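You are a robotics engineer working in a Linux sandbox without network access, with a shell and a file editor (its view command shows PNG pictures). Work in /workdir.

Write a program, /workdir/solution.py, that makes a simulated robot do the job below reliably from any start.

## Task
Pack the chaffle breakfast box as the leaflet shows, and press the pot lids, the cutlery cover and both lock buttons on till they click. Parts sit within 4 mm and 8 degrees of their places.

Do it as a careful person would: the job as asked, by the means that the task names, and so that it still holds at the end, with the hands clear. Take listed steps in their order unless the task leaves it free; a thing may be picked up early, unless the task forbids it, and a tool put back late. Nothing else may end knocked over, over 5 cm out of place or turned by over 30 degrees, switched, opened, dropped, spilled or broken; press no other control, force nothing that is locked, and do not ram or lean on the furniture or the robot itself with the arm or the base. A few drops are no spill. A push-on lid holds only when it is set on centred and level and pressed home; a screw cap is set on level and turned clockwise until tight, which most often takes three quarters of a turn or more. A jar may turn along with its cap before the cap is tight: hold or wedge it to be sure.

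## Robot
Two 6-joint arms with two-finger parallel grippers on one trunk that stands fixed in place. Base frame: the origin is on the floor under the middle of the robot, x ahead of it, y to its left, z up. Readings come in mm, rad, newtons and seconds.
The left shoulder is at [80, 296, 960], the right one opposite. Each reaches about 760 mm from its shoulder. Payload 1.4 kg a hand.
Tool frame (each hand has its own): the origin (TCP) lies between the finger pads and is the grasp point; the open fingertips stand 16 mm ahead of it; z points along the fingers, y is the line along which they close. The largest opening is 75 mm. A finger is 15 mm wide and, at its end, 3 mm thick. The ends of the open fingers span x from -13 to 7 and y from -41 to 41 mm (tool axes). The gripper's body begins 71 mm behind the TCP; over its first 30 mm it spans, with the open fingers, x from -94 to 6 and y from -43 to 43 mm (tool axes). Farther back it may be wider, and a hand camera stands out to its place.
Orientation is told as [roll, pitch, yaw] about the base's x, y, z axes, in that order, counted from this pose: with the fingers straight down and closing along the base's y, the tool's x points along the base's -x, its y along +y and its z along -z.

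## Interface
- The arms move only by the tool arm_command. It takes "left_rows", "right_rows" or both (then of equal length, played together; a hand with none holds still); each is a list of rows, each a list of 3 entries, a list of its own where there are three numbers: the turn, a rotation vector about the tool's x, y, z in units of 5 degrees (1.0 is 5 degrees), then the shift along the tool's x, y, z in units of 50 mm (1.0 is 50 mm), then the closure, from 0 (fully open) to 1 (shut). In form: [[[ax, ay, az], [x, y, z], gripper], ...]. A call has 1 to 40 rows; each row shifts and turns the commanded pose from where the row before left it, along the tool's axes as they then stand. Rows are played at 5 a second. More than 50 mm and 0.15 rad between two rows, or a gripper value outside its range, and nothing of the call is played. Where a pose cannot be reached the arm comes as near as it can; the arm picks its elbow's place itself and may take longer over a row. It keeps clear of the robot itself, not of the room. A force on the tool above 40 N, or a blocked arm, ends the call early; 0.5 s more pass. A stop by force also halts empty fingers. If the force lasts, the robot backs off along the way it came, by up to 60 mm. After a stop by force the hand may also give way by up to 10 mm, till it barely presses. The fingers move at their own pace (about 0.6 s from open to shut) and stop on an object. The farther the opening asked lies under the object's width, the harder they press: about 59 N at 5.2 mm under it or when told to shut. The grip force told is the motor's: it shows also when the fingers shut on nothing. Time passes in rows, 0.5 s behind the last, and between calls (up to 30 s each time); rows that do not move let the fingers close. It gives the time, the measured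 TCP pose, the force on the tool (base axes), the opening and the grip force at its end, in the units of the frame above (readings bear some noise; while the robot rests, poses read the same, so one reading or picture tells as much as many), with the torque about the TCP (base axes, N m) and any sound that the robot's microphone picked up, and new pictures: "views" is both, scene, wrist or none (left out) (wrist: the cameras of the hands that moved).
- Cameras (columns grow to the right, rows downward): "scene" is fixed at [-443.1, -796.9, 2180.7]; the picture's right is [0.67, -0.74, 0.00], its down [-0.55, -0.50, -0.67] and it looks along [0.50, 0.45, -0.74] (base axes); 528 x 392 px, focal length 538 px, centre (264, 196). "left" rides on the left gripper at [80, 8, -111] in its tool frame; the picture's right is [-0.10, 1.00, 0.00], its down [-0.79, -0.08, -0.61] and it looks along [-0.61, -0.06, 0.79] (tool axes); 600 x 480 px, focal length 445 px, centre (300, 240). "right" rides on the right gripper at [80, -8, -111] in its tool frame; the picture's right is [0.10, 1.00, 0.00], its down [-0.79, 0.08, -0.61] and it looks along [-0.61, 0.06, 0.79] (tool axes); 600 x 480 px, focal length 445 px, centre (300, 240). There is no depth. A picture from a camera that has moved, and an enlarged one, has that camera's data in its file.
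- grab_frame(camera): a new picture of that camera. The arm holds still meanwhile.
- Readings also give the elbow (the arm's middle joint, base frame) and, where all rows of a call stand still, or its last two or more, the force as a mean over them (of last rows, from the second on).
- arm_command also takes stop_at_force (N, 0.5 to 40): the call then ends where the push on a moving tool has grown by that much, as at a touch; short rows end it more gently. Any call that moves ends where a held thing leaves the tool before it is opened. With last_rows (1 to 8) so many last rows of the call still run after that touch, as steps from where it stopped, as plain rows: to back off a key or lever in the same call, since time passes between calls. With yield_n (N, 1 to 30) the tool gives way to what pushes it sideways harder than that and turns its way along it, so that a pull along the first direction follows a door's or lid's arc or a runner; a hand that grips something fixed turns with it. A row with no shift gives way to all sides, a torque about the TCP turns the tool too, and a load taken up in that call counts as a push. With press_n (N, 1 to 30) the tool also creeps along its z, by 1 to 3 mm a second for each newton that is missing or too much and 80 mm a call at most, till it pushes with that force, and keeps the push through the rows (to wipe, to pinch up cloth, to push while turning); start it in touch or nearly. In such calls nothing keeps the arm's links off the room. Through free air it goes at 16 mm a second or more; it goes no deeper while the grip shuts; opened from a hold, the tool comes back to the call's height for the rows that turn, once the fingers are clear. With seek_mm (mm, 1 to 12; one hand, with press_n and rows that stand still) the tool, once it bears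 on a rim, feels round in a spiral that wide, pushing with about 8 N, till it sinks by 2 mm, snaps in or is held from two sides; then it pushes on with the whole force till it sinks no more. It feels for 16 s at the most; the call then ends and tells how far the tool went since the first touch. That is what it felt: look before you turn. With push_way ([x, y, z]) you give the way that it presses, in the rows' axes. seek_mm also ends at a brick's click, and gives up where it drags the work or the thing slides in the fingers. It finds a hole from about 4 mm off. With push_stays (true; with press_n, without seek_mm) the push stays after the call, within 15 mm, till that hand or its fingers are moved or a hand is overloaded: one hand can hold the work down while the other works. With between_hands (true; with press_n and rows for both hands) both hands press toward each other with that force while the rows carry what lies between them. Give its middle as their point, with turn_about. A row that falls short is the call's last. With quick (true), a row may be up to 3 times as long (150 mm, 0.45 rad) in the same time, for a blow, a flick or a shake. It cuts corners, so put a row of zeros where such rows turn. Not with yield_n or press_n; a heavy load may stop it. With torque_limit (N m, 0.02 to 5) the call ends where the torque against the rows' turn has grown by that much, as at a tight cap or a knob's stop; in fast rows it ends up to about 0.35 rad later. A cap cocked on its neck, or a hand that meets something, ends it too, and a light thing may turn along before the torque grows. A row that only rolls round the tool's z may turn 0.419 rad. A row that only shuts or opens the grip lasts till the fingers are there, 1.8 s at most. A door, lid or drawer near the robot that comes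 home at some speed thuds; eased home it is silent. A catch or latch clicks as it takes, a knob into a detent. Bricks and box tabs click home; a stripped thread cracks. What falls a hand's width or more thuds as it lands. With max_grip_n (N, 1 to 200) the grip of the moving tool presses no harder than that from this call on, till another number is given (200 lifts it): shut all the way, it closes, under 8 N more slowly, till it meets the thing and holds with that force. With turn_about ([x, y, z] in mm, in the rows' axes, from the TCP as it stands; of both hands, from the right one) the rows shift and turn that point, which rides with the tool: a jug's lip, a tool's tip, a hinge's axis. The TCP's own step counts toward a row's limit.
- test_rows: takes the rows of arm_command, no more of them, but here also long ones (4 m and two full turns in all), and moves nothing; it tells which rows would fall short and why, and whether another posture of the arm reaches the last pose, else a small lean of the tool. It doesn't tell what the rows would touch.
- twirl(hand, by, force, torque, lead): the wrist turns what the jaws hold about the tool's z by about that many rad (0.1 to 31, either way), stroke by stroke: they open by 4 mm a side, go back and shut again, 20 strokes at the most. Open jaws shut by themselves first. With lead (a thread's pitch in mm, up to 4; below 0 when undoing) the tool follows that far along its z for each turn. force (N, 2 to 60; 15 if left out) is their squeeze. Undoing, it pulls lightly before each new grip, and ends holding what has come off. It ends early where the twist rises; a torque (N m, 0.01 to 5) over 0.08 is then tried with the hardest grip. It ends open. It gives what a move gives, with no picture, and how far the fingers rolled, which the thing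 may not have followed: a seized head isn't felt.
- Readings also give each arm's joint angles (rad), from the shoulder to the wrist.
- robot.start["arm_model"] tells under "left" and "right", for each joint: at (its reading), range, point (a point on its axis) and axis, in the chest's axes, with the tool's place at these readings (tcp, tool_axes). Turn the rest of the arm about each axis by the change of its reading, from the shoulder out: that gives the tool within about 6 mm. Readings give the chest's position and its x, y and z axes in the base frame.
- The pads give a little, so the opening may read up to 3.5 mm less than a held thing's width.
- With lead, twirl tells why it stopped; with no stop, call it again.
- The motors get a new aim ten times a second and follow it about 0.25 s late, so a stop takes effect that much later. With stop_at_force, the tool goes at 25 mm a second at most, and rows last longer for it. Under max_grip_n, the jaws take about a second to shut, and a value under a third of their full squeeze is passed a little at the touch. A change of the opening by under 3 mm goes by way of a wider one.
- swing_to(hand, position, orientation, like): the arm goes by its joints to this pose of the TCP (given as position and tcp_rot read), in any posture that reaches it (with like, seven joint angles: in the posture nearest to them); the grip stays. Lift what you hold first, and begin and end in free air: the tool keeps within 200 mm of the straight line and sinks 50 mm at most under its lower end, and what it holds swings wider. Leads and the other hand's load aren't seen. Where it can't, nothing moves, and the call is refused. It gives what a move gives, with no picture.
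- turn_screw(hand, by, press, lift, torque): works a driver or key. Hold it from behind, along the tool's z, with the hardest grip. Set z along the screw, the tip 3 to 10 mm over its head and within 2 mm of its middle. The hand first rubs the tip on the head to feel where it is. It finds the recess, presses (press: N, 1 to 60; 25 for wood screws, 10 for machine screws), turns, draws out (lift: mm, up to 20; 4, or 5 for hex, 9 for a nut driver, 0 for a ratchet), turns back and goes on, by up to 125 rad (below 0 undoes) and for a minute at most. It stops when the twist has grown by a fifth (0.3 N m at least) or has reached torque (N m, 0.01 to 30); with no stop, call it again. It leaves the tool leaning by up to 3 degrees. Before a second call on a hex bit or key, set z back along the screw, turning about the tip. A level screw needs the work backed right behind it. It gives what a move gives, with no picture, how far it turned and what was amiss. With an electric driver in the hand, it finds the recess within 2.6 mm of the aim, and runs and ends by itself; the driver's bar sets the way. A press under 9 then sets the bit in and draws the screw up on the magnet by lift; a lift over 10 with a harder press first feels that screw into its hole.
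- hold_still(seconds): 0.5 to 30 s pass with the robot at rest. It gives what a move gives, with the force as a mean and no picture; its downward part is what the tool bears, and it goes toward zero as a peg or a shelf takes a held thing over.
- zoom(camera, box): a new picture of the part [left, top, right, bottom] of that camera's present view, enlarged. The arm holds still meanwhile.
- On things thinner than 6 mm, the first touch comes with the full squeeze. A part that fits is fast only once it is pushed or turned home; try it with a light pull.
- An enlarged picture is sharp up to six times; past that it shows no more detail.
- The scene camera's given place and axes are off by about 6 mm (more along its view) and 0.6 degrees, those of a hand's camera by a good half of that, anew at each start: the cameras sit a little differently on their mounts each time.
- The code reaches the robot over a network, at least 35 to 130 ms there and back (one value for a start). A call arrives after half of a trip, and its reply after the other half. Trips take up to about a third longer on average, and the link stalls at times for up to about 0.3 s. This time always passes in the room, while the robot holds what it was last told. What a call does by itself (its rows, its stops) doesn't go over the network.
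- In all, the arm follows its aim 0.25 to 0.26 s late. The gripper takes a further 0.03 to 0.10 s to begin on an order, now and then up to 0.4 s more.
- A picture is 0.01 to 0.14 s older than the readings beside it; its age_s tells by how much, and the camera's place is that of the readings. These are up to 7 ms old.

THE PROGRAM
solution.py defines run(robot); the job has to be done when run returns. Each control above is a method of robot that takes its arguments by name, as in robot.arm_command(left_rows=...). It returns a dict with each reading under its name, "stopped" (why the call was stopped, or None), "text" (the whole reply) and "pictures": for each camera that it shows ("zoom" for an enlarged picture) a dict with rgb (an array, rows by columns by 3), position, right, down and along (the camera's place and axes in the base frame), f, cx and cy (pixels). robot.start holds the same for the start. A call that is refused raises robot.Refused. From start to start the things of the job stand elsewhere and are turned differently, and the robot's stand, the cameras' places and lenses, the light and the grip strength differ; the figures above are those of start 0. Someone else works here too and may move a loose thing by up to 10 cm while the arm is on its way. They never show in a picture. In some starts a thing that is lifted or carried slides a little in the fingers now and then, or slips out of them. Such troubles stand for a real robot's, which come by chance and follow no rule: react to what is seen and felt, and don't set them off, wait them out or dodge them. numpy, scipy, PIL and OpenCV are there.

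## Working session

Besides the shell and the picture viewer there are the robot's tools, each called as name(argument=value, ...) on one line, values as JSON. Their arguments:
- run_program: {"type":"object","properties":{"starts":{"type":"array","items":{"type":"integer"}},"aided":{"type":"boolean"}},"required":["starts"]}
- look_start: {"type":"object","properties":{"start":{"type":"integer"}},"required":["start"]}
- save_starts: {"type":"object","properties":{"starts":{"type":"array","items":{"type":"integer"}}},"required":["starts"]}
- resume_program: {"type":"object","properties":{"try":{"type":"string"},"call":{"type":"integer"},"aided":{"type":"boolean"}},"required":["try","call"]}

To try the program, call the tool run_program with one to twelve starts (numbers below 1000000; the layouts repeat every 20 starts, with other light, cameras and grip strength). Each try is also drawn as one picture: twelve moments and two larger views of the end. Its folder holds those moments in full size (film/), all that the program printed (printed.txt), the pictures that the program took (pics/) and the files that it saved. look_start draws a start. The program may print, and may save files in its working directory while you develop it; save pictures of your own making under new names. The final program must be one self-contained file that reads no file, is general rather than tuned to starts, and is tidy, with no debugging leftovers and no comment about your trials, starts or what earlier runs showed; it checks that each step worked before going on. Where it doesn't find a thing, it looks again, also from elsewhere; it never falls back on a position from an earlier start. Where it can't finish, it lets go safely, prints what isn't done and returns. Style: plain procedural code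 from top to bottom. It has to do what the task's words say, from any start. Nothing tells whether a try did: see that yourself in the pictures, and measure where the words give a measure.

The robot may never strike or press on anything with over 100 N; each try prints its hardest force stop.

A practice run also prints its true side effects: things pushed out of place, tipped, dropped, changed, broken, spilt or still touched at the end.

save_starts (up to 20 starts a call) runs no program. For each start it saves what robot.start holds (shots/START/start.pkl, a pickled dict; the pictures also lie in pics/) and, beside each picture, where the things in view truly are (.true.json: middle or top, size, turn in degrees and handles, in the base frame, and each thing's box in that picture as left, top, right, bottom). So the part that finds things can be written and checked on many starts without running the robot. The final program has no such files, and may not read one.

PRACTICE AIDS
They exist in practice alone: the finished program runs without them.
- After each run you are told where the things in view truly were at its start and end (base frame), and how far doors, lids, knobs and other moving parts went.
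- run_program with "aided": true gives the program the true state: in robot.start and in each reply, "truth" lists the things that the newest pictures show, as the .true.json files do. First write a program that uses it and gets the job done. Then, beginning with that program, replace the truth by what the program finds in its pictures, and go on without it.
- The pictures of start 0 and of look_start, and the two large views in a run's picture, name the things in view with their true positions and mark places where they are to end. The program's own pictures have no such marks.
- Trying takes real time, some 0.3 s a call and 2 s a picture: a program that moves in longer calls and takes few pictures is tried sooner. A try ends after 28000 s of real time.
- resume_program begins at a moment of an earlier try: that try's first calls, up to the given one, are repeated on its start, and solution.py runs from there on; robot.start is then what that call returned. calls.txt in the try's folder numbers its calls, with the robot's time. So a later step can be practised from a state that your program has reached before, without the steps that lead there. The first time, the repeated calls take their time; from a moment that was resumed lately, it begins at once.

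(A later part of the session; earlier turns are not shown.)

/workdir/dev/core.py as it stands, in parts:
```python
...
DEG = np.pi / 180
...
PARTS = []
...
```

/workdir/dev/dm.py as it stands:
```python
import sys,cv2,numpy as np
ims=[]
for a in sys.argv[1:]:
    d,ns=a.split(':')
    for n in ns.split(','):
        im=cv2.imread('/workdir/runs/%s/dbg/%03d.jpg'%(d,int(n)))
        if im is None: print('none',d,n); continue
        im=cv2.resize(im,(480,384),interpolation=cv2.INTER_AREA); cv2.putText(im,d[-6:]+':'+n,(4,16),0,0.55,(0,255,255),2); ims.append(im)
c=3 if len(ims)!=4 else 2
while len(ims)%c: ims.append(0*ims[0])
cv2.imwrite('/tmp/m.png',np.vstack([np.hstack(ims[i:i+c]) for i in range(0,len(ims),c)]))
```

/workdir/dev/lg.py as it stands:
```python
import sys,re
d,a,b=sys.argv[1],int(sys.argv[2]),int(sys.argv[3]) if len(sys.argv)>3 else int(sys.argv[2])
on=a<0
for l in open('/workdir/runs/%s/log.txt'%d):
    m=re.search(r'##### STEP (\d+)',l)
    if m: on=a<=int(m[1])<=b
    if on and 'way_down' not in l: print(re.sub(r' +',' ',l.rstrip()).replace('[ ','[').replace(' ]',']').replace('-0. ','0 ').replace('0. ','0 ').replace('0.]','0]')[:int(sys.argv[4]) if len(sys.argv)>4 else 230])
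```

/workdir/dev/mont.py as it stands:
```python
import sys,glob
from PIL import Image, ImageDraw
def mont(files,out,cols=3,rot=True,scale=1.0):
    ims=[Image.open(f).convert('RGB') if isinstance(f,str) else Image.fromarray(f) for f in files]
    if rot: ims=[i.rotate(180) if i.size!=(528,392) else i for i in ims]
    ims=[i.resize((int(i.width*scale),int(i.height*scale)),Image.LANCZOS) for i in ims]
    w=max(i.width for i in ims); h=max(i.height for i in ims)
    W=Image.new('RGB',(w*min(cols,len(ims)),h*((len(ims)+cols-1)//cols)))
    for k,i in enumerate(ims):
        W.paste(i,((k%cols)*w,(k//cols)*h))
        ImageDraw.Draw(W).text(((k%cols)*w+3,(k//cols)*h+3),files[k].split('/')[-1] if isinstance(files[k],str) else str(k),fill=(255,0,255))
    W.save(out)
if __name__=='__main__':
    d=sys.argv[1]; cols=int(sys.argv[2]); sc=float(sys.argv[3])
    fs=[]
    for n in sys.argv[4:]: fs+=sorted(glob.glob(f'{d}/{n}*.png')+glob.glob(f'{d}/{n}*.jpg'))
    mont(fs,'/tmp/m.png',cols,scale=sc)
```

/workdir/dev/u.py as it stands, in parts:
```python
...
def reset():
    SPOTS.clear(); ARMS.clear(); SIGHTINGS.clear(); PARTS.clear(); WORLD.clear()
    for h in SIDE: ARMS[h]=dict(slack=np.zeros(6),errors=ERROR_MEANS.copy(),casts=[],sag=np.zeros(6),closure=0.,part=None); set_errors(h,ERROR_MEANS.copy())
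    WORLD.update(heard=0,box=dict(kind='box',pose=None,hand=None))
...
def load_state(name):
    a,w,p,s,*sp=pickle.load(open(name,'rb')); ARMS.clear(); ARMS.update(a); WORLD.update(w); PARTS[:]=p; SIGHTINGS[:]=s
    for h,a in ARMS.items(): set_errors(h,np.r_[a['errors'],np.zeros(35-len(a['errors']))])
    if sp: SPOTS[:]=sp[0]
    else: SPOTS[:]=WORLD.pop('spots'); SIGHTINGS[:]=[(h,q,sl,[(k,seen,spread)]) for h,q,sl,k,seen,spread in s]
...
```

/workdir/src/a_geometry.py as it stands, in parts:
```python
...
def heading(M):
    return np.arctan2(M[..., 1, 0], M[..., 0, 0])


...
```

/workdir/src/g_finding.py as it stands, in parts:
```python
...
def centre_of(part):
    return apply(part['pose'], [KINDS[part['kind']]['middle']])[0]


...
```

run_program(starts=[15,10,18,17,3,14])

```text
start 15: the program ran to its end; ended at 527 s after 375 calls; force stops 0; side effects: none; picture: runs/021_start15/film.png
truly, at the start (base frame, mm): breakfast box middle [537.0, -53.0, 778.0], turned -89.0 degrees; long divider middle [581.0, 204.0, 775.0], turned -105.0 degrees; short divider middle [551.0, 213.0, 775.0], turned -105.0 degrees; ice pack middle [647.0, 393.0, 766.0], turned 0.0 degrees; chaffle half middle [532.0, 362.0, 763.0], turned -30.0 degrees; chaffle half middle [282.0, 148.0, 763.0], turned -59.0 degrees; chaffle half middle [654.0, 61.0, 763.0], turned -87.0 degrees; chaffle half middle [725.0, 204.0, 763.0], turned 148.0 degrees; sausage link middle [360.0, 445.0, 759.0], turned 88.0 degrees; sausage link middle [423.0, 368.0, 759.0], turned -7.0 degrees; syrup pot middle [313.0, -143.0, 759.0], turned 85.0 degrees; cream cheese pot middle [406.0, -23.0, 759.0], turned -33.0 degrees; breakfast box lid middle [548.0, -350.0, 748.0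], turned -90.0 degrees; travel fork middle [339.0, -400.0, 744.0], turned -92.0 degrees; travel spoon middle [282.0, -378.0, 744.0], turned -97.0 degrees; pot lid middle [306.0, -241.0, 745.0], turned -85.0 degrees
truly, at the end (base frame, mm): breakfast box middle [439.0, -7.0, 778.0], turned -90.0 degrees; long divider middle [581.0, 204.0, 775.0], turned -105.0 degrees; ice pack middle [647.0, 393.0, 766.0], turned 0.0 degrees; chaffle half middle [282.0, 148.0, 763.0], turned -59.0 degrees; chaffle half middle [654.0, 61.0, 763.0], turned -87.0 degrees; chaffle half middle [725.0, 204.0, 763.0], turned 148.0 degrees; sausage link middle [360.0, 445.0, 759.0], turned 88.0 degrees; sausage link middle [423.0, 368.0, 759.0], turned -7.0 degrees; syrup pot middle [313.0, -143.0, 759.0], turned 85.0 degrees; cream cheese pot middle [416.0, 299.0, 759.0], turned 9.0 degrees; breakfast box lid middle [440.0, -7.0, 810.0], turned -90.0 degrees; pot lid middle [306.0, -241.0, 745.0], turned -85.0 degrees; pot lid middle [318.0, -33.0, 745.0], turned 100.0 degrees; cutlery cover middle [440.0, -7.0, 816.0], turned 90.0 degrees; lock button middle [440.0, 116.0, 815.0], turned -148.0 degrees; lock button middle [439.0, -130.0, 815.0], turned -164.0 degrees
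ended, setbacks 3 failed [(17, 'the fingers did not shut on the fork')]

start 10: the program ran to its end; ended at 454 s after 336 calls; force stops 0; side effects: none; picture: runs/021_start10/film.png
truly, at the start (base frame, mm): breakfast box middle [573.0, -96.0, 778.0], turned -95.0 degrees; long divider middle [636.0, 196.0, 775.0], turned -102.0 degrees; short divider middle [605.0, 203.0, 775.0], turned -102.0 degrees; short divider middle [573.0, 210.0, 775.0], turned -102.0 degrees; ice pack middle [784.0, 276.0, 766.0], turned -152.0 degrees; chaffle half middle [438.0, 141.0, 770.0], turned -99.0 degrees; chaffle half middle [414.0, 327.0, 772.0], turned -13.0 degrees; chaffle half middle [719.0, 86.0, 763.0], turned 131.0 degrees; sausage link middle [324.0, 290.0, 750.0], turned 24.0 degrees; sausage link middle [533.0, 365.0, 750.0], turned -53.0 degrees; syrup pot middle [433.0, -158.0, 759.0], turned -164.0 degrees; cream cheese pot middle [391.0, -28.0, 759.0], turned -173.0 degrees; breakfast box lid middle [598.0, -400.0, 748.0], turned -90.0 degrees; travel fork middle [396.0, -478.0, 744.0], turned -89.0 degrees; travel spoon middle [353.0, -450.0, 744.0], turned -90.0 degrees; pot lid middle [365.0, -177.0, 745.0], turned -21.0 degrees
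truly, at the end (base frame, mm): breakfast box middle [418.0, -76.0, 778.0], turned -95.0 degrees; long divider middle [636.0, 196.0, 775.0], turned -102.0 degrees; short divider middle [605.0, 203.0, 775.0], turned -102.0 degrees; short divider middle [573.0, 210.0, 775.0], turned -102.0 degrees; ice pack middle [784.0, 276.0, 766.0], turned -152.0 degrees; chaffle half middle [348.0, 134.0, 767.0], turned -156.0 degrees; chaffle half middle [438.0, 141.0, 770.0], turned -99.0 degrees; chaffle half middle [414.0, 327.0, 772.0], turned -13.0 degrees; chaffle half middle [719.0, 86.0, 763.0], turned 131.0 degrees; sausage link middle [324.0, 290.0, 750.0], turned 24.0 degrees; syrup pot middle [382.0, -334.0, 759.0], turned -136.0 degrees; cream cheese pot middle [503.0, 245.0, 759.0], turned -124.0 degrees; breakfast box lid middle [417.0, -76.0, 810.0], turned -95.0 degrees; pot lid middle [459.0, -563.0, 745.0], turned -76.0 degrees; pot lid middle [453.0, -310.0, 745.0], turned 95.0 degrees; cutlery cover middle [417.0, -76.0, 816.0], turned -95.0 degrees
ended, setbacks 0 failed []

start 18: the program ran to its end; ended at 619 s after 546 calls; force stops 0; side effects: bb potlid1 on the floor; picture: runs/021_start18/film.png
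truly, at the start (base frame, mm): breakfast box middle [541.0, -83.0, 778.0], turned -91.0 degrees; long divider middle [620.0, 165.0, 775.0], turned -86.0 degrees; short divider middle [589.0, 163.0, 775.0], turned -86.0 degrees; short divider middle [557.0, 161.0, 775.0], turned -86.0 degrees; ice pack middle [673.0, 367.0, 766.0], turned 126.0 degrees; chaffle half middle [459.0, 128.0, 769.0], turned -134.0 degrees; chaffle half middle [632.0, 283.0, 763.0], turned 6.0 degrees; chaffle half middle [752.0, 120.0, 763.0], turned 172.0 degrees; chaffle half middle [298.0, 282.0, 763.0], turned 104.0 degrees; sausage link middle [526.0, 353.0, 750.0], turned -117.0 degrees; sausage link middle [387.0, 379.0, 757.0], turned -39.0 degrees; syrup pot middle [353.0, -294.0, 759.0], turned -101.0 degrees; cream cheese pot middle [329.0, -149.0, 759.0], turned 103.0 degrees; breakfast box lid middle [548.0, -400.0, 748.0], turned -90.0 degrees; travel fork middle [345.0, -483.0, 744.0], turned -88.0 degrees; travel spoon middle [295.0, -501.0, 744.0], turned -91.0 degrees
truly, at the end (base frame, mm): breakfast box middle [541.0, -83.0, 778.0], turned -91.0 degrees; long divider middle [620.0, 165.0, 775.0], turned -86.0 degrees; short divider middle [589.0, 163.0, 775.0], turned -86.0 degrees; short divider middle [557.0, 161.0, 775.0], turned -86.0 degrees; ice pack middle [673.0, 367.0, 766.0], turned 126.0 degrees; chaffle half middle [475.0, 136.0, 768.0], turned -132.0 degrees; chaffle half middle [632.0, 283.0, 763.0], turned 6.0 degrees; chaffle half middle [752.0, 120.0, 763.0], turned 172.0 degrees; chaffle half middle [298.0, 282.0, 763.0], turned 104.0 degrees; sausage link middle [526.0, 353.0, 750.0], turned -117.0 degrees; sausage link middle [387.0, 379.0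, 757.0], turned -39.0 degrees; syrup pot middle [353.0, -294.0, 759.0], turned -101.0 degrees; cream cheese pot middle [305.0, -359.0, 759.0], turned 60.0 degrees; breakfast box lid middle [548.0, -400.0, 748.0], turned -90.0 degrees; travel fork middle [345.0, -483.0, 744.0], turned -88.0 degrees; travel spoon middle [295.0, -501.0, 744.0], turned -91.0 degrees
ended, setbacks 4 failed [(14, 'the pot lid does not go in')]

start 17: the program ran to its end; ended at 548 s after 403 calls; force stops 0; side effects: none; picture: runs/021_start17/film.png
truly, at the start (base frame, mm): breakfast box middle [532.0, -162.0, 778.0], turned 89.0 degrees; long divider middle [614.0, 127.0, 775.0], turned -88.0 degrees; short divider middle [582.0, 126.0, 775.0], turned -88.0 degrees; short divider middle [550.0, 125.0, 775.0], turned -88.0 degrees; ice pack middle [514.0, 249.0, 766.0], turned -177.0 degrees; chaffle half middle [497.0, 118.0, 763.0], turned 104.0 degrees; chaffle half middle [630.0, 296.0, 763.0], turned -129.0 degrees; chaffle half middle [785.0, 160.0, 763.0], turned -132.0 degrees; chaffle half middle [651.0, 6.0, 763.0], turned -169.0 degrees; sausage link middle [518.0, 335.0, 750.0], turned -117.0 degrees; sausage link middle [417.0, 357.0, 750.0], turned -127.0 degrees; syrup pot middle [280.0, 231.0, 759.0], turned -40.0 degrees; cream cheese pot middle [390.0, -7.0, 759.0], turned -96.0 degrees; breakfast box lid middle [548.0, -450.0, 748.0], turned -90.0 degrees; travel fork middle [344.0, -500.0, 744.0], turned -81.0 degrees; travel spoon middle [275.0, -473.0, 744.0], turned 83.0 degrees
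truly, at the end (base frame, mm): breakfast box middle [431.0, -86.0, 778.0], turned 88.0 degrees; long divider middle [430.0, -86.0, 771.0], turned -2.0 degrees; short divider middle [381.0, -141.0, 771.0], turned -92.0 degrees; short divider middle [439.0, -32.0, 771.0], turned -92.0 degrees; ice pack middle [514.0, 249.0, 766.0], turned -177.0 degrees; chaffle half middle [403.0, -141.0, 767.0], turned 88.0 degrees; chaffle half middle [432.0, -142.0, 767.0], turned 88.0 degrees; chaffle half middle [487.0, -145.0, 767.0], turned 88.0 degrees; chaffle half middle [460.0, -143.0, 767.0], turned -93.0 degrees; sausage link middle [518.0, 335.0, 750.0], turned -117.0 degrees; sausage link middle [417.0, 357.0, 750.0], turned -127.0 degrees; cream cheese pot middle [306.0, -284.0, 759.0], turned -140.0 degrees; breakfast box lid middle [548.0, -450.0, 748.0], turned -90.0 degrees; travel fork middle [344.0, -500.0, 744.0], turned -81.0 degrees; travel spoon middle [275.0, -473.0, 744.0], turned 83.0 degrees; pot lid middle [274.0, -93.0, 745.0], turned 131.0 degrees
ended, setbacks 1 failed []

start 3: the program ran to its end; ended at 570 s after 414 calls; force stops 0; side effects: none; picture: runs/021_start3/film.png
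truly, at the start (base frame, mm): breakfast box middle [556.0, -47.0, 778.0], turned -89.0 degrees; long divider middle [636.0, 182.0, 775.0], turned -103.0 degrees; short divider middle [605.0, 190.0, 775.0], turned -103.0 degrees; short divider middle [574.0, 197.0, 775.0], turned -103.0 degrees; ice pack middle [790.0, 367.0, 766.0], turned 100.0 degrees; chaffle half middle [499.0, 343.0, 763.0], turned 91.0 degrees; chaffle half middle [364.0, 101.0, 763.0], turned 10.0 degrees; chaffle half middle [403.0, 443.0, 763.0], turned -21.0 degrees; chaffle half middle [361.0, 357.0, 769.0], turned 173.0 degrees; sausage link middle [343.0, 296.0, 750.0], turned -7.0 degrees; sausage link middle [545.0, 420.0, 750.0], turned 101.0 degrees; syrup pot middle [362.0, -127.0, 759.0], turned 49.0 degrees; cream cheese pot middle [370.0, 42.0, 759.0], turned 81.0 degrees; breakfast box lid middle [598.0, -350.0, 748.0], turned -90.0 degrees; travel fork middle [398.0, -430.0, 744.0], turned -94.0 degrees; travel spoon middle [331.0, -376.0, 744.0], turned -92.0 degrees
truly, at the end (base frame, mm): breakfast box middle [421.0, -69.0, 778.0], turned -89.0 degrees; long divider middle [421.0, -68.0, 771.0], turned 1.0 degrees; short divider middle [468.0, -14.0, 771.0], turned -89.0 degrees; short divider middle [417.0, -124.0, 771.0], turned 91.0 degrees; ice pack middle [487.0, -12.0, 770.0], turned 91.0 degrees; chaffle half middle [499.0, 343.0, 763.0], turned 91.0 degrees; chaffle half middle [364.0, 101.0, 763.0], turned 10.0 degrees; chaffle half middle [403.0, 443.0, 763.0], turned -21.0 degrees; chaffle half middle [361.0, 357.0, 769.0], turned 173.0 degrees; sausage link middle [343.0, 296.0, 750.0], turned -7.0 degrees; sausage link middle [545.0, 420.0, 750.0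], turned 101.0 degrees; syrup pot middle [386.0, -292.0, 759.0], turned 30.0 degrees; cream cheese pot middle [342.0, 168.0, 759.0], turned 139.0 degrees; breakfast box lid middle [604.0, -321.0, 748.0], turned -90.0 degrees; travel fork middle [398.0, -430.0, 744.0], turned -94.0 degrees; travel spoon middle [331.0, -376.0, 744.0], turned -92.0 degrees
ended, setbacks 4 failed []

start 14: the program ran to its end; ended at 421 s after 280 calls; force stops 0; side effects: none; picture: runs/021_start14/film.png
truly, at the start (base frame, mm): breakfast box middle [586.0, -23.0, 778.0], turned -91.0 degrees; long divider middle [713.0, 189.0, 775.0], turned -105.0 degrees; short divider middle [682.0, 198.0, 775.0], turned -105.0 degrees; short divider middle [651.0, 206.0, 775.0], turned -105.0 degrees; ice pack middle [536.0, 412.0, 766.0], turned -108.0 degrees; chaffle half middle [333.0, 405.0, 763.0], turned -97.0 degrees; chaffle half middle [744.0, 307.0, 763.0], turned 12.0 degrees; chaffle half middle [419.0, 255.0, 754.0], turned -150.0 degrees; chaffle half middle [433.0, 113.0, 768.0], turned 100.0 degrees; sausage link middle [397.0, 435.0, 754.0], turned 119.0 degrees; sausage link middle [337.0, 177.0, 750.0], turned 124.0 degrees; syrup pot middle [441.0, -3.0, 759.0], turned -172.0 degrees; cream cheese pot middle [378.0, 65.0, 759.0], turned 177.0 degrees; breakfast box lid middle [599.0, -342.0, 748.0], turned -87.0 degrees; travel fork middle [403.0, -400.0, 744.0], turned -90.0 degrees; travel spoon middle [348.0, -441.0, 744.0], turned -99.0 degrees
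truly, at the end (base frame, mm): breakfast box middle [430.0, -31.0, 778.0], turned -90.0 degrees; long divider middle [669.0, 189.0, 775.0], turned -127.0 degrees; short divider middle [644.0, 209.0, 775.0], turned -127.0 degrees; short divider middle [621.0, 228.0, 775.0], turned -127.0 degrees; ice pack middle [536.0, 412.0, 766.0], turned -108.0 degrees; chaffle half middle [333.0, 405.0, 763.0], turned -97.0 degrees; chaffle half middle [744.0, 307.0, 763.0], turned 12.0 degrees; chaffle half middle [419.0, 255.0, 754.0], turned -150.0 degrees; chaffle half middle [563.0, 198.0, 763.0], turned 70.0 degrees; sausage link middle [337.0, 177.0, 750.0], turned 124.0 degrees; syrup pot middle [346.0, -241.0, 759.0], turned 176.0 degrees; cream cheese pot middle [543.0, 285.0, 759.0], turned -156.0 degrees; breakfast box lid middle [599.0, -342.0, 748.0], turned -87.0 degrees; travel fork middle [403.0, -400.0, 744.0], turned -90.0 degrees; travel spoon middle [348.0, -441.0, 744.0], turned -99.0 degrees; pot lid middle [456.0, -267.0, 745.0], turned -69.0 degrees
ended, setbacks 3 failed [(0, 'the stand is not to be seen')]
```

```bash
cd /workdir; for d in runs/021_*; do echo $d; grep -E "STEP|!!!|GIVING|TIME|Error" $d/log.txt | cut -c1-170; grep CHECKP $d/log.txt | tail -1; done
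```

```text
runs/021_start10
 130.8 c78 p35 ##### STEP 14 lid
 269.8 c185 p52 ##### STEP 15 button
 307.7 c216 p58 ##### STEP 16 button
 345.0 c250 p64 ##### STEP 17 fork
 382.8 c278 p70 ##### STEP 18 spoon
 414.9 c305 p76 ##### STEP 19 cover
 446.1 c332 p82 === CHECKPOINT step 20 call 332 cpu 73 rss 300 23:44
runs/021_start14
 128.4 c77 p35 ##### STEP 0 long divider
 317.6 c209 p54 recover !!! the long divider has shifted [18.1, 55.1]
 323.3 c212 p55 recover !!! the long divider is not where it was [25.0, 55.1]
 363.6 c242 p70 recover !!! the stand is not to be seen [25.0, 55.1]
 407.5 c272 p85 GIVING UP STEP 0 the stand is not to be seen
 128.4 c77 p35 === CHECKPOINT step 0 call 77 cpu 27 rss 264 23:35
runs/021_start15
 130.9 c77 p35 ##### STEP 14 lid
 255.6 c171 p49 ##### STEP 15 button
 299.6 c204 p55 ##### STEP 16 button
 338.0 c234 p61 ##### STEP 17 fork
 378.9 c263 p67 recover !!! the fork is not in its seat [48.6, 13.8]
 402.1 c277 p73 recover !!! the fork has shifted [48.6, 35.9]
 411.9 c285 p74 recover !!! the fingers did not shut on the fork [48.6, 40.2]
 431.4 c299 p75 GIVING UP STEP 17 the fingers did not shut on the fork
 440.7 c305 p75 ##### STEP 18 spoon
 481.0 c337 p81 ##### STEP 19 cover
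 518.4 c371 p87 === CHECKPOINT step 20 call 371 cpu 81 rss 333 23:45
runs/021_start17
 121.6 c75 p34 ##### STEP 0 long divider
 211.1 c141 p43 recover !!! the fingers met something beside the long divider [20.8, 21.5]
 276.2 c190 p50 ##### STEP 1 short divider
 315.8 c225 p56 ##### STEP 2 short divider
 349.1 c257 p62 ##### STEP 6 chaffle
 386.2 c287 p68 ##### STEP 7 chaffle
 425.7 c317 p74 ##### STEP 8 chaffle
 466.2 c345 p80 ##### STEP 9 chaffle
 538.4 c399 p89 === CHECKPOINT step 10 call 399 cpu 84 rss 346 23:45
runs/021_start18
 123.1 c75 p34 ##### STEP 14 lid
 247.5 c182 p46 recover !!! the pot lid does not go in [74.9, 43.7]
 279.9 c217 p52 recover !!! the pot lid does not go in [74.9, 43.7]
 388.3 c316 p63 recover !!! the pot lid does not go in [44.0, 55.6]
 462.4 c390 p69 GIVING UP STEP 14 the pot lid does not go in
 535.8 c464 p75 recover !!! the pot lid does not go in [44.0, 55.6]
 123.1 c75 p34 === CHECKPOINT step 0 call 75 cpu 27 rss 260 23:34
runs/021_start3
 120.8 c75 p34 ##### STEP 0 long divider
 340.6 c236 p59 ##### STEP 1 short divider
 403.7 c282 p67 ##### STEP 2 short divider
 412.3 c286 p68 recover !!! the short divider has shifted [8.0, 22.0]
 457.3 c320 p74 ##### STEP 5 ice pack
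 463.5 c323 p75 recover !!! the ice pack has shifted [72.4, 22.0]
 467.1 c326 p76 recover !!! the ice pack has shifted [72.4, 22.0]
 470.8 c329 p77 recover !!! the ice pack has shifted [72.4, 22.0]
 559.0 c410 p87 === CHECKPOINT step 6 call 410 cpu 84 rss 412 23:46
```

```bash
cd /workdir; python3 dev/lg.py 021_start18 14 14 210 | head -120
```

```text
 123.1 c75 p34 ##### STEP 14 lid
 123.1 c75 p34 box_goal -> [534. -84.] [409. -74.] ['cheese pot', 'pot lid', 'pot lid', 'button']
 123.1 c75 p34 grab right cheese pot [321. -150 759.] mark 15.99 which 0 span 38 lean1 roll0 at [0 0 37.] slant [0 0 0]
 134.0 c78 p35 observe cheese pot s0.91 d[0.8 0.4 -0.2 0 0 -0] warp [0.1 0 -0.6 0 0 -0]
 137.7 c81 p35 lower -> [8.4 0] left -0.48 F [-2. 0 3.] xy [0 0.2]
 139.9 c83 p35 grab -> opening 36.50
 141.5 c85 p36 set_down right cheese pot [300 -360 740] drop 0.00 lean1 roll0
 145.1 c87 p37 observe cheese pot s0.72 d[0.3 0.4 -0.8 0.3 -2.3 -0.1] warp [0 0 0 0 0 -0]
 147.9 c89 p37 lower -> [-3.5] left 3.69 F [-3. 1. 8.] xy [0.9 0.3]
 148.8 c91 p38 observe cheese pot s0.72 d[0.5 0.1 -1.6 0.2 -1. -0.1] warp [0 0 0 0 0 -0]
 151.6 c94 p38 lower -> [-3.5] left 2.39 F [-2. 2. 7.] xy [-0.5 -0.5]
 154.9 c97 p38 grab right pot lid [388. -100 745.] mark 15.68 which 0 span 45 lean11 roll0 at [-6. 0 17.] slant [0 0 0]
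 161.2 c100 p39 observe pot lid s0.97 d[0.4 0.8 -0.5 -0.1 0 -0.5] warp [-0.2 0 -1.2 0 0 -0]
 165.8 c104 p39 lower -> [0] left 0.03 F [2. 0 1.] xy [0 0.2]
 168.2 c106 p39 grab -> opening 43.70
 169.7 c108 p40 set_down right pot lid [310 120 740] drop 0.00 lean11 roll0
 173.2 c110 p41 observe pot lid s0.63 d[0.1 0.9 -0.5 0.4 -0.1 0] warp [0 0 0 0 0 0]
 183.3 c119 p41 settle -> [1.5 2.1 13.5]
 184.5 c120 p41 lower -> [-3.5] left 16.92 F [-2. -5. 13.] xy [1.1 2.4]
 185.4 c122 p42 observe pot lid s0.59 d[0.2 0.2 -0.3 0.3 -0.4 -0] warp [0 0 0 0 0 -0]
 195.5 c131 p42 settle -> [2.2 4.6 13.1]
 196.7 c132 p42 lower -> [-3.5] left 16.74 F [-2. -3. 13.] xy [2.3 4.6]
 197.6 c134 p43 observe pot lid s0.60 d[0.2 0.2 -0.2 0.4 -0.5 -0] warp [0 0 0 0 0 0]
 207.8 c143 p43 settle -> [3.1 6. 12.9]
 209.1 c144 p43 lower -> [-3.5] left 16.23 F [-1. -4. 12.] xy [2.4 5.8]
 210.0 c146 p44 observe pot lid s0.57 d[0.1 0.1 -0.2 0.3 -0.4 -0] warp [0 0 0 0 0 0]
 220.3 c155 p44 settle -> [3. 6.1 13.]
 221.5 c156 p44 lower -> [-3.5] left 16.39 F [0 -2. 11.] xy [2.8 5.7]
 222.4 c158 p45 observe pot lid s0.61 d[0.1 0.1 -0.1 0.3 -0.3 -0] warp [0 0 0 0 0 -0]
 232.5 c167 p45 settle -> [2.9 5.4 12.5]
 233.7 c168 p45 lower -> [-3.5] left 16.05 F [-4. -7. 12.] xy [2.4 5.1]
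 234.6 c170 p46 observe pot lid s0.62 d[0.1 0.1 -0.2 0.3 -0.3 -0] warp [0 0 0 0 0 0]
 244.2 c179 p46 settle -> [3.7 6.5 12.8]
 245.5 c180 p46 lower -> [-3.5] left 16.00 F [2. 2. 12.] xy [3.4 6.]
 247.5 c182 p46 recover !!! the pot lid does not go in [74.9, 43.7]
 247.5 c182 p46 box_goal -> [534. -84.] [409. -74.] ['pot lid', 'button']
 247.5 c182 p46 set_down right pot lid [310 125. 740] drop -0.00 lean8 roll0
 250.4 c184 p47 observe pot lid s0.78 d[-0.5 -0.3 0.7 0.2 0.1 0] warp [0 0 0 0 0 -0]
 257.3 c190 p47 settle -> [-2.1 -2.7 -0]
 258.3 c191 p47 lower -> [-3.5] left 3.18 F [-3. -4. 8.] xy [-1.8 -2.3]
 259.1 c193 p48 observe pot lid s0.61 d[0 -0.1 0.2 0.5 -0.2 -0.1] warp [0 0 0 0 0 0]
 264.0 c198 p48 settle -> [-1.5 -2.8 0.3]
 265.1 c199 p48 lower -> [-3.5] left 3.59 F [-3. -5. 8.] xy [-1.3 -2.5]
 265.9 c201 p49 observe pot lid s0.57 d[0 0 0.1 0.3 0 -0] warp [0 0 0 0 0 0]
 268.3 c203 p49 lower -> [-3.5] left 3.84 F [2. 2. 9.] xy [-0.5 -1.1]
 269.1 c205 p50 observe pot lid s0.58 d[0.2 0.1 -0.3 -0.1 0 -0.1] warp [0 0 0 0 0 -0]
 271.6 c207 p50 lower -> [-3.5] left 3.27 F [2. 3. 9.] xy [-0.1 0.4]
 272.4 c209 p51 observe pot lid s0.58 d[0.1 0.1 -0.1 0.3 -0.2 -0] warp [0 0 0 0 0 -0]
 275.0 c211 p51 lower -> [-3.5] left 3.05 F [-4. -6. 6.] xy [1.2 0.7]
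 275.8 c213 p52 observe pot lid s0.57 d[-0.2 -0.1 0.1 -0.1 0.1 0] warp [0 0 0 0 0 0]
 278.2 c215 p52 lower -> [-3.5] left 3.04 F [-1. -1. 7.] xy [-0.7 0.3]
 279.9 c217 p52 recover !!! the pot lid does not go in [74.9, 43.7]
 279.9 c217 p52 box_goal -> [534. -84.] [409. -74.] ['pot lid', 'button']
 279.9 c217 p52 set_down right pot lid [310 125. 740] drop 0.00 lean7 roll0
 282.4 c219 p53 observe pot lid s0.68 d[-0.2 0.1 0.2 0.3 -0.5 0.1] warp [0 0 0 0 0 -0]
 284.8 c221 p53 lower -> [-3.5] left 3.44 F [1. 2. 9.] xy [-1.2 -0.6]
 285.6 c223 p54 observe pot lid s0.56 d[0.2 -0.2 -0.1 0.1 -0.1 -0.1] warp [0 0 0 0 0 -0]
 288.3 c225 p54 lower -> [-3.5] left 4.00 F [3. 5. 7.] xy [-1.9 0.2]
 289.1 c227 p55 observe pot lid s0.56 d[0.1 0.1 -0.2 0.1 0 -0.1] warp [0 0 0 0 0 -0]
 291.8 c229 p55 lower -> [-3.5] left 2.70 F [-3. -5. 7.] xy [-0.6 0.7]
 295.0 c232 p55 grab left pot lid [325. -47. 745.] mark 15.67 which 0 span 45 lean1 roll0 at [-3. 0 17.] slant [0 0 0]
 306.6 c236 p56 observe pot lid s0.97 d[-1.3 -0.7 -0.3 0 0 -0.8] warp [0.1 -0.1 -0.8 0 0 -0]
 309.4 c238 p56 lower -> [0] left 0.18 F [0 0 2.] xy [-1.4 -0]
 311.9 c240 p56 grab -> opening 44.00
 313.4 c242 p57 set_down left pot lid [380 165. 740] drop 0.00 lean1 roll0
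 316.5 c244 p58 observe pot lid s0.98 d[-1.5 0.5 -1.6 -0.3 -0.7 -0.2] warp [0 0 0 0 0 0]
 326.9 c253 p58 settle -> [0.2 -0.7 13.2]
 328.1 c254 p58 lower -> [-3.5] left 16.84 F [0 1. 21.] xy [-0.1 -0.4]
 328.9 c256 p59 observe pot lid s0.76 d[-0.3 -0.1 -0.3 0.1 -0.3 0.1] warp [0 0 0 0 0 -0]
 338.6 c265 p59 settle -> [-0.1 -0.5 13.]
 339.8 c266 p59 lower -> [-3.5] left 16.36 F [0 1. 20] xy [-0.2 -0.6]
 340.6 c268 p60 observe pot lid s0.76 d[-0.1 0 -0.2 0 -0.1 -0] warp [0 0 0 0 0 -0]
 350.1 c277 p60 settle -> [-0.4 -0.1 12.8]
 351.4 c278 p60 lower -> [-3.5] left 16.10 F [-2. 1. 21.] xy [-0.5 -0.3]
 352.2 c280 p61 observe pot lid s0.79 d[0 0 0 0.1 -0.1 0] warp [0 0 0 0 0 0]
 361.8 c289 p61 settle -> [-0.6 -0.4 12.9]
 363.0 c290 p61 lower -> [-3.5] left 16.37 F [-1. 1. 21.] xy [-0.5 -0.2]
 363.8 c292 p62 observe pot lid s0.78 d[-0.1 0 -0.1 0 -0.2 -0] warp [0 0 0 0 0 0]
 373.5 c301 p62 settle -> [0.7 1.2 12.6]
 374.8 c302 p62 lower -> [-3.5] left 16.23 F [0 4. 21.] xy [0.5 0.9]
 375.6 c304 p63 observe pot lid s0.82 d[0 0 -0.1 -0.1 -0.5 -0] warp [0 0 0 0 0 0]
 385.1 c313 p63 settle -> [0.4 -0.8 12.5]
 386.4 c314 p63 lower -> [-3.5] left 16.07 F [0 1. 21.] xy [0.4 -0.9]
 388.3 c316 p63 recover !!! the pot lid does not go in [44.0, 55.6]
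 388.3 c316 p63 box_goal -> [534. -84.] [409. -74.] ['button']
 388.3 c316 p63 set_down left pot lid [385. 170 740] drop 0.00 lean1 roll0
 391.2 c318 p64 observe pot lid s0.80 d[0.1 0 0 0.6 -0.1 0] warp [0 0 0 0 0 0]
 401.2 c327 p64 settle -> [-9.4 0.8 12.6]
 402.4 c328 p64 lower -> [-3.5] left 16.14 F [-4. 2. 20] xy [-8.8 0.6]
 403.3 c330 p65 observe pot lid s0.79 d[0.1 0 0.5 0.3 0.6 -0] warp [0 0 0 0 0 -0]
 412.9 c339 p65 settle -> [-8. -0.4 13.1]
 414.1 c340 p65 lower -> [-3.5] left 16.64 F [-2. 2. 23.] xy [-7.5 -0.3]
 415.0 c342 p66 observe pot lid s0.83 d[0.1 0 0.2 0.6 0.4 0] warp [0 0 0 0 0 0]
 424.5 c351 p66 settle -> [-6.6 -1.2 13.2]
 425.7 c352 p66 lower -> [-3.5] left 16.73 F [-3. 4. 22.] xy [-6.2 -1.2]
 426.6 c354 p67 observe pot lid s0.85 d[0.2 -0.1 0.2 0.5 0.6 0] warp [0 0 0 0 0 -0]
 436.0 c363 p67 settle -> [-6.7 -2.1 13.6]
 437.3 c364 p67 lower -> [-3.5] left 17.07 F [-4. 3. 20] xy [-6.2 -2.]
 438.1 c366 p68 observe pot lid s0.85 d[0 -0.1 0.1 0.5 0.4 -0] warp [0 0 0 0 0 -0]
 447.6 c375 p68 settle -> [-4.5 -2.5 13.4]
 448.8 c376 p68 lower -> [-3.5] left 16.89 F [-4. 3. 21.] xy [-4.4 -2.5]
 449.6 c378 p69 observe pot lid s0.83 d[0 0 0 0.5 0.2 0] warp [0 0 0 0 0 0]
 459.3 c387 p69 settle -> [-2.8 -3.6 13.7]
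 460.6 c388 p69 lower -> [-3.5] left 17.02 F [0 2. 21.] xy [-2.6 -3.3]
 462.4 c390 p69 GIVING UP STEP 14 the pot lid does not go in
 462.4 c390 p69 set_down left pot lid [380 170 740] drop 0.00 lean3 roll3
 464.1 c392 p70 observe pot lid s0.84 d[-0.4 0.3 -0.5 -0.2 -0.5 -0.1] warp [0 0 0 0 0 -0]
 473.9 c401 p70 settle -> [-7.3 3.1 13.5]
 475.2 c402 p70 lower -> [-3.5] left 17.01 F [-2. 4. 22.] xy [-6.8 2.7]
 476.0 c404 p71 observe pot lid s0.79 d[0.1 0 0.2 0 0.2 -0] warp [0 0 0 0 0 0]
 485.6 c413 p71 settle -> [-6.4 1.1 13.8]
 486.8 c414 p71 lower -> [-3.5] left 17.11 F [-2. 4. 21.] xy [-6.1 0.9]
 487.6 c416 p72 observe pot lid s0.85 d[0.3 -0.2 0.4 0.2 0.3 0] warp [0 0 0 0 0 -0]
 497.3 c425 p72 settle -> [-5.5 -0.3 13.9]
 498.5 c426 p72 lower -> [-3.5] left 17.28 F [-1. 2. 21.] xy [-5.2 -0.4]
 499.4 c428 p73 observe pot lid s0.79 d[0 0 0.1 0.3 0 0] warp [0 0 0 0 0 -0]
 508.9 c437 p73 settle -> [-4.9 -1.4 13.8]
 510.2 c438 p73 lower -> [-3.5] left 17.47 F [-1. 2. 21.] xy [-4.6 -1.6]
 511.0 c440 p74 observe pot lid s0.84 d[0.2 -0.1 0.4 0.5 0.3 0.1] warp [0 0 0 0 0 0]
 520.7 c449 p74 settle -> [-3.4 -1.9 14.2]
```

View /workdir/runs/021_start10/film.png

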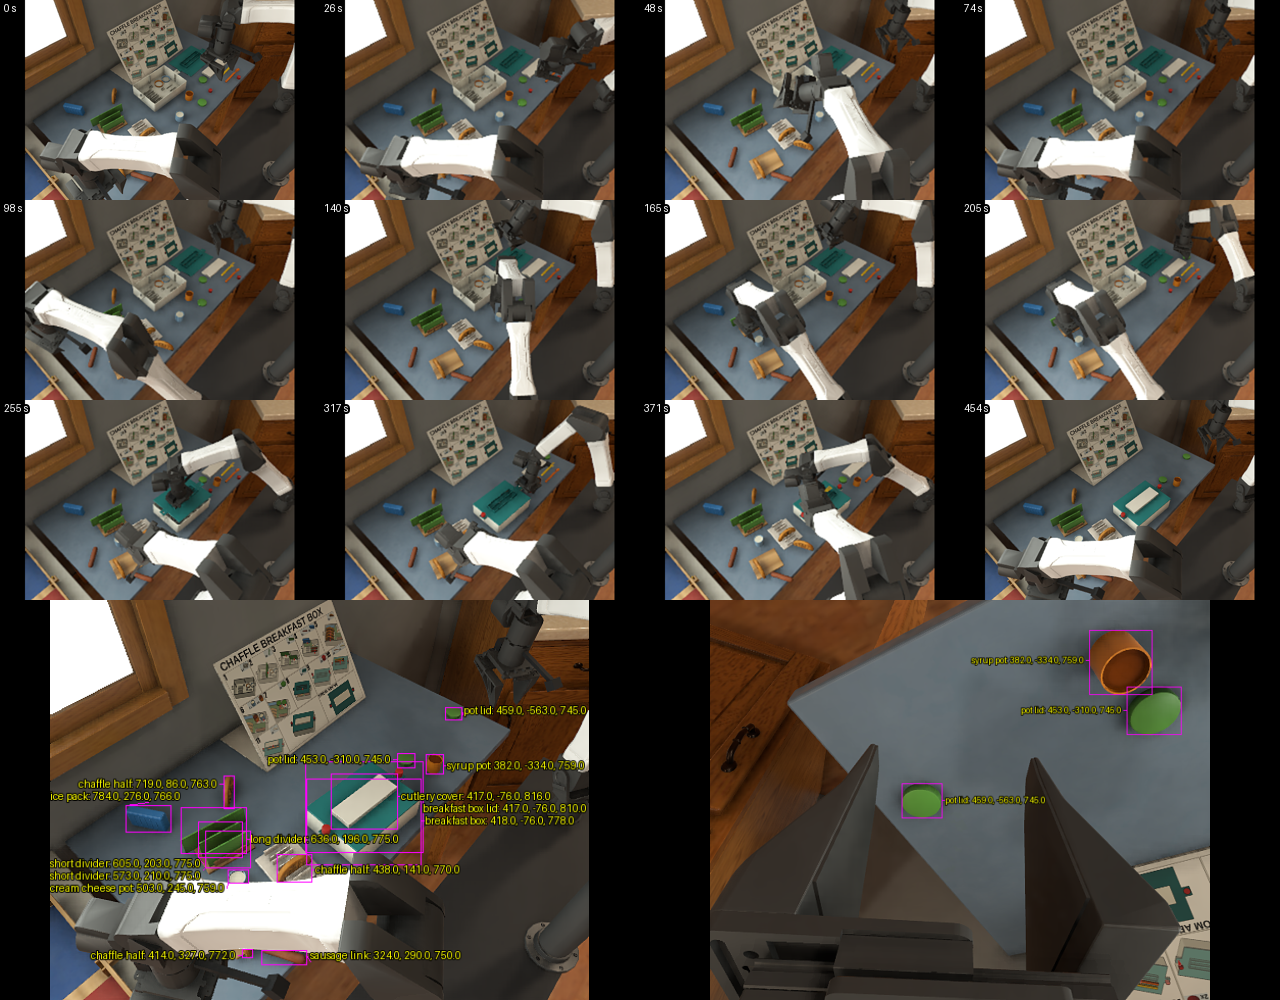

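```bash
cd /workdir; cat src/g_finding.py; cat > /tmp/p1.py <<'E'
import sys,glob; sys.path.insert(0,'/workdir/dev')
from u import *
reset(); load_state('/workdir/states/start%s/state.pkl'%sys.argv[1])
for p in PARTS: print(p['kind'],centre_of(p).round(),round(heading(p['pose'])/DEG),p['pose'][2,2].round(2))
E
python3 /tmp/p1.py 18; ls states; python3 dev/dm.py 021_start18:41,58
```

```text
# ---------------------------------------------------------------- finding the parts

def centre_of(part):
    return apply(part['pose'], [KINDS[part['kind']]['middle']])[0]


def sees(view, points):
    """Whether points lie in the free part of the picture."""
    X = apply(inverse(view['pose']), points)
    return lookup(view['free'], pixels(view, X) + 1) * (X[..., 2] > 50) * (X[..., 2] < 750)


def votes(views, colour, low, size, z, step):
    """A map of a level at height z: for each cell, the share of the views that show the colour there."""
    share, count = 0, 0.3
    for view in views:
        M = (inverse(view['pose']) @ shift(low[0], low[1], z))[:3, [1, 0, 3]] * [step, step, 1]
        depth = M[2, 0] * np.arange(size[1]) + M[2, 1] * np.arange(size[0])[:, None] + M[2, 2]
        M[:2] = M[:2] * view['f'] + np.outer(view['centre'], M[2])
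        seen, shown = (cv2.warpPerspective(image, M, (int(size[1]), int(size[0])), flags=cv2.WARP_INVERSE_MAP)
                       for image in (view['free'][1:-1, 1:-1], colour_map(view, colour)))
        seen = seen * ((depth > 50) & (depth < 750))
        share, count = share + seen * shown, count + seen
    return (share / count).astype(np.float32)


def seeds(shape, views, low, high, count, flat):
    """For each patch of a part's colour on which the views agree, the poses at which its footprints match it."""
    step, (colour, level) = 3., shape['sign']
    size, rests, best, poses = ((np.array(high) - low) / step).astype(int), shape['rests'][:1 if flat else None], [], []
    for rest in rests:
        corners = apply(rest, shape['hull'])
        share = votes(views, colour, low, size, TABLE + level * corners[:, 2].max() + 3 * (not flat), step)
        half = int(norm(corners[:, :2]).max() / step) + 6
        for yaw in np.arange(0, 1 if len(shape['alike']) == 72 else 180, 10) * DEG:
            foot = cv2.convexHull((apply(about(2, yaw), corners)[:, 1::-1] / step + half).round().astype(np.int32))
            foot = cv2.fillConvexPoly(np.zeros((2 * half + 1,) * 2, np.float32), foot, 1)
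            around = cv2.dilate(foot, np.ones((11, 11))) - cv2.dilate(foot, np.ones((3, 3)))
            best.append(cv2.filter2D(share, -1, foot / foot.sum() - around / around.sum(), borderType=cv2.BORDER_CONSTANT))
            poses.append(about(2, yaw) @ rest)
    points = np.stack(np.indices(size), -1) * step + low
    which = np.reshape(best, (len(rests), -1, *size)).argmax(1) + np.arange(0, len(best), len(best) // len(rests))[:, None, None]
    best, found = np.max(best, 0) * WORLD['table'][cells(points)], []
    while len(found) < count and best.max() > 0.12:
        i = np.unravel_index(best.argmax(), size)
        found.append(shift(*points[i], TABLE) @ np.array(poses)[which[:, i[0], i[1]]])
        best[norm(points - points[i]) < 0.2 * shape['size'][0] + 14] = 0
    return found


def best_views(views, point, count=5):
    """The nearest views that show a point."""
    around = point + 12 * directions(-1, 1)
    shown = [v for v in views if sees(v, around).mean() > 0.6]
    return sorted(shown, key=lambda v: norm(v['pose'][:3, 3] - point))[:count]


def in_front(view, point, others):
    """The solids of the parts that may hide a point."""
    eye = view['pose'][:3, 3]
    return solids_of([p for p in others if norm((centre_of(p) - eye)[:2]) < norm((point - eye)[:2]) and centre_of(p)[2] > TABLE + 13])


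def near(point, others, distance=260):
    return [p for p in others if norm(centre_of(p) - point) < distance]


def at_rest(shape, pose):
    """The nearest pose in which the part rests on the table."""
    poses = (pose @ shape['alike'])[:, None] @ inverse(shape['rests'])
    i, k = np.unravel_index((poses[..., 2, 2] - 1e-6 * np.arange(len(poses))[:, None]).argmax(), poses.shape[:2])
    x, y, _ = apply(pose, [shape['middle']])[0]
    rest = about(2, heading(poses[i, k])) @ shape['rests'][k]
    return shift(x, y, TABLE) @ shift(*-apply(rest, [shape['middle']])[0] * [1, 1, 0]) @ rest


def prior_at(pose, point, frame, *sigmas):
    """A prior for a pose, with spreads along the axes of a frame and turns about a point of the part."""
    axes = frame.copy()
    axes[:3, 3] = apply(pose, [point])[0]
    change = adjoint(inverse(axes) @ pose)
    return change.T @ weights(*sigmas) @ change


def dropped(shape, pose, others):
    """Where a part comes to rest on the table or on the low things that may bear it, and whether they do."""
    rest = at_rest(shape, pose)
    middle, body = apply(rest, [shape['middle']])[0], apply(rest, shape['cloud'])
    body = np.vstack([body, (body + middle) / 2 * [1, 1, 0] + [0, 0, TABLE]]) if body[:, 2].max() > TABLE + 30 else body
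    ground = np.full(len(body), TABLE)
    for other in others:
        if other['kind'] in BEARERS:
            base, local = KINDS[other['kind']]['solids'][0][1].max(0), apply(inverse(other['pose']), body)
            ground = np.where((abs(local[:, :2]) < base[:2]).all(1), other['pose'][2, 3] + base[2], ground)
    if ground.max() < TABLE + 2:
        return rest, False
    along, tilts = about(2, heading(rest)), np.arange(-16, 17, 2) * DEG
    across = tilts if body[:, 2].max() < TABLE + 15 else np.zeros(1)
    leans = (along @ about(0, across)[:, None] @ about(1, tilts) @ inverse(along)).reshape(-1, 4, 4)
    heights = (ground - apply(leans, body - middle)[..., 2]).max(1)
    return shift(*middle[:2], heights.min()) @ leans[heights.argmin()] @ shift(*-middle) @ rest, True


def fit_flat(shape, pose, views, others, give=0.3):
    prior = prior_at(pose, shape['middle'], np.eye(4), 8, 8, give, give, give, 8)
    return track(shape, pose, views, prior, (8, 6, 4, 3, 2, 2), solids_of(others))


def fit_loose(shape, pose, views, others):
    """Tracks a part that lies about, as resting on what is under it unless the pictures speak against that."""
    free = track(shape, pose, views, prior_at(pose, shape['middle'], np.eye(4), 8, 8, 4, 5, 5, 8), (7, 5, 4, 3, 2, 2), solids_of(others))
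    middle = apply(free[0], [shape['middle']])[0]
    sight = np.mean([unit(view['pose'][:3, 3] - middle) for view in views], 0)
    rest = free[0]
    for _ in range(2):
        rest, borne = dropped(shape, rest, others)
        rest = shift(*(middle + sight / sight[2] * (apply(rest, [shape['middle']])[0, 2] - middle[2]) - apply(rest, [shape['middle']])[0])) @ rest
    resting = fit_flat(shape, rest, views, others, 2.5 if borne else 0.3)
    sunk = apply(free[0], shape['hull'])[:, 2].min() < TABLE - 2
    return resting if sunk or resting[2] > free[2] - 0.1 else free


def fit_at(shape, seed, views, others, flat):
    """The best fit of a part near a pose, and a mark up to 1 for how well it agrees with the views."""
    middle = apply(seed, [shape['middle']])[0]
    views, others = best_views(views, middle), near(middle, others)
    if not views:
        return None, 0.
    maps = [hunting_maps(view, shape, in_front(view, middle, others)) for view in views]
    size = shape['size'][0]
    n = 300 if size > 50 else 60
    x, y = middle[:2, None] + RANDOM.normal(size=(2, n)) * (3 + 0.02 * size)
    lift = RANDOM.uniform(-12, 10, n).clip(0) * (not flat)
    yaw = RANDOM.normal(size=n) * RANDOM.choice([0.05, 0.15, 0.8], n) + RANDOM.choice([0, np.pi], n)
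    poses = shift(x, y, middle[2] + lift) @ about(2, yaw) @ shift(*-middle) @ seed
    spread = adjoint(shift(*shape['middle'])) * [2 + 0.04 * size, 2.5, 2.5, 0.07, 0.05, 0.06]
    poses, scores = hunt(shape, poses, views, maps, spread[:, [0, 1, 5]] if flat else spread, rounds=4, keep=6 if size > 50 else 3)
    if scores[0] < 0.12 * len(views):
        return None, 0.
    tries = [poses[0]] + ([poses[0] @ about(2, np.pi)] if len(shape['alike']) == 1 else [])
    fits = [(fit_flat if flat else fit_loose)(shape, pose, views, others) for pose in tries]
    pose, _, support, count, _ = max(fits, key=lambda fit: fit[2])
    filled = sum(overlap(view, m, shape, pose[None])[0] for view, m in zip(views, maps)) / (len(views) + 0.3)
    return pose, (support * count / (count + 10) + filled / 0.7) / 2


def clashes(shape, pose, others):
    """Whether a part at this pose would be inside another."""
    core = apply(pose, shape['middle'] + 0.5 * (shape['cloud'] - shape['middle']))
    return any(((core @ planes[:, :3].T + planes[:, 3]).max(1) < 1.5).mean() > 0.3 for planes, _ in solids_of(others))


def find(name, views, low, high, wanted=1, flat=False):
    """The poses of up to so many parts of a kind that are not yet known, the surest first."""
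    shape, others, fits, found = KINDS[name], standing(), [], []
    for seed in seeds(shape, views, low, high, 2 * wanted + 5, flat):
        sure = [part for part, mark in fits if mark > 0.62]
        if len(sure) < wanted and not clashes(shape, shift(z=9 * (not flat)) @ seed[0], others + sure):
            pose, mark = max((fit_at(shape, pose, views, others + sure, flat) for pose in seed), key=lambda fit: fit[1])
            if mark > 0.4 and not clashes(shape, pose, others + sure):
                fits.append((dict(kind=name, pose=pose), mark))
    for part, mark in sorted(fits, key=lambda fit: -fit[1]):
        if len(found) < wanted and not clashes(shape, part['pose'], found):
            found.append(part)
    return [part['pose'] for part in found]


def recalibrate(views, things):
    """Adds the sightings of things that stand flat on the table to the calibration."""
    first = len(SPOTS)
    SPOTS.extend(thing['pose'] for thing in things)
    for view in views:
        fits = {}
        for k, thing in enumerate(things):
            if sees(view, apply(thing['pose'], KINDS[thing['kind']]['hull'])).mean() > 0.45:
                others = [p for p in near(centre_of(thing), standing([thing]), 200)]
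                fit = track(KINDS[thing['kind']], thing['pose'], alone(view), weights(3, 3, 3, 0.6, 0.6, 1.5), (7, 4, 3, 2), solids_of(others))
                if fit[2] > 0.6 and fit[3] > 20:
                    fits[first + k] = fit
        note_sightings(view, fits)
    calibrate(5)
    for thing, pose in zip(things, SPOTS[first:]):
        thing['pose'] = pose
    for view in views:
        pose_view(view)


def patches(mask, opened=1, closed=1):
    """The connected patches of a mask, the largest first."""
    mask = cv2.morphologyEx(mask.astype(np.uint8), cv2.MORPH_CLOSE, np.ones((closed, closed)))
    _, labels, stats, _ = cv2.connectedComponentsWithStats(cv2.morphologyEx(mask, cv2.MORPH_OPEN, np.ones((opened, opened))))
    return [labels == 1 + k for k in np.argsort(-stats[1:, 4])[:12]]


def map_table(views):
    """Marks how far the table reaches, and how high the leaflet and the surroundings may be."""
    step, box = 4, WORLD['box']['pose'][:2, 3]
    bare, pale = (votes(views, colour, ORIGIN + step / 2, np.array(MAP_SIZE) // step, TABLE, step) for colour in ('table', 'white'))
    x, y = np.indices(bare.shape) * step + ORIGIN[:, None, None] + step / 2
    top = patches(bare > 0.45, opened=3, closed=7)[0]
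    (front, back), (right, left) = (np.percentile(v[top], (0.3, 99.7)) for v in (x, y))
    table = (x > front) & (x < back) & (y > right) & (y < left)
    heights = np.maximum(np.clip(0.8 * np.maximum(y - left - 15, right - 15 - y), 0, 110), np.clip(8 * (x - back - 5), 0, 300))
    for leaflet in patches(table & (pale > 0.3) & (bare < 0.15) & (x > box[0] + 130), opened=5, closed=15)[:1]:
        across = np.flatnonzero(leaflet.sum(0) > 0.4 * leaflet.sum(0).max())
        foot = np.percentile([x[(bare[:, k] > 0.5) & (x[:, k] < back - 80), k].max(initial=front) for k in across], 80)
        beside = np.maximum(y[0, across[0]] - y, y - y[0, across[-1]])
        heights = np.maximum(heights, np.where((x > foot + 8) & (beside < 4), np.minimum(1.4 * (x - foot), 300), 0))
    WORLD['table'], WORLD['fixtures'] = (np.kron(v, np.ones((step, step))).astype(kind) for v, kind in ((table, bool), (TABLE + heights, np.float32)))
box [534. -84. 779.] -91 1.0
stand [581. 163. 752.] -86 1.0
lid [ 542. -401.  748.] -90 1.0
ice pack [665. 368. 766.] 127 1.0
cover [ 404. -416.  746.] 89 1.0
cheese pot [ 321. -150.  759.] -3 1.0
syrup pot [ 347. -295.  759.] -162 1.0
fork [ 339. -485.  745.] -88 1.0
spoon [ 289. -504.  744.] -90 1.0
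pot lid [ 388. -100.  745.] -42 1.0
pot lid [325. -47. 745.] -174 1.0
button [ 405. -291.  747.] 0 1.0
button [ 395. -155.  747.] -172 1.0
chaffle [624. 283. 763.] 7 1.0
chaffle [745. 120. 763.] -9 1.0
chaffle [453. 127. 763.] 45 1.0
chaffle [288. 281. 763.] 103 1.0
sausage [379. 379. 755.] -39 0.95
sausage [518. 353. 750.] -117 1.0
long divider [613. 165. 775.] -86 1.0
short divider [581. 163. 775.] -86 1.0
short divider [549. 161. 775.] -86 1.0
start0
start1
start10
start11
start12
start14
start15
start17
start18
start19
start2
start3
start4
start5
start6
start7
start8
start9
```

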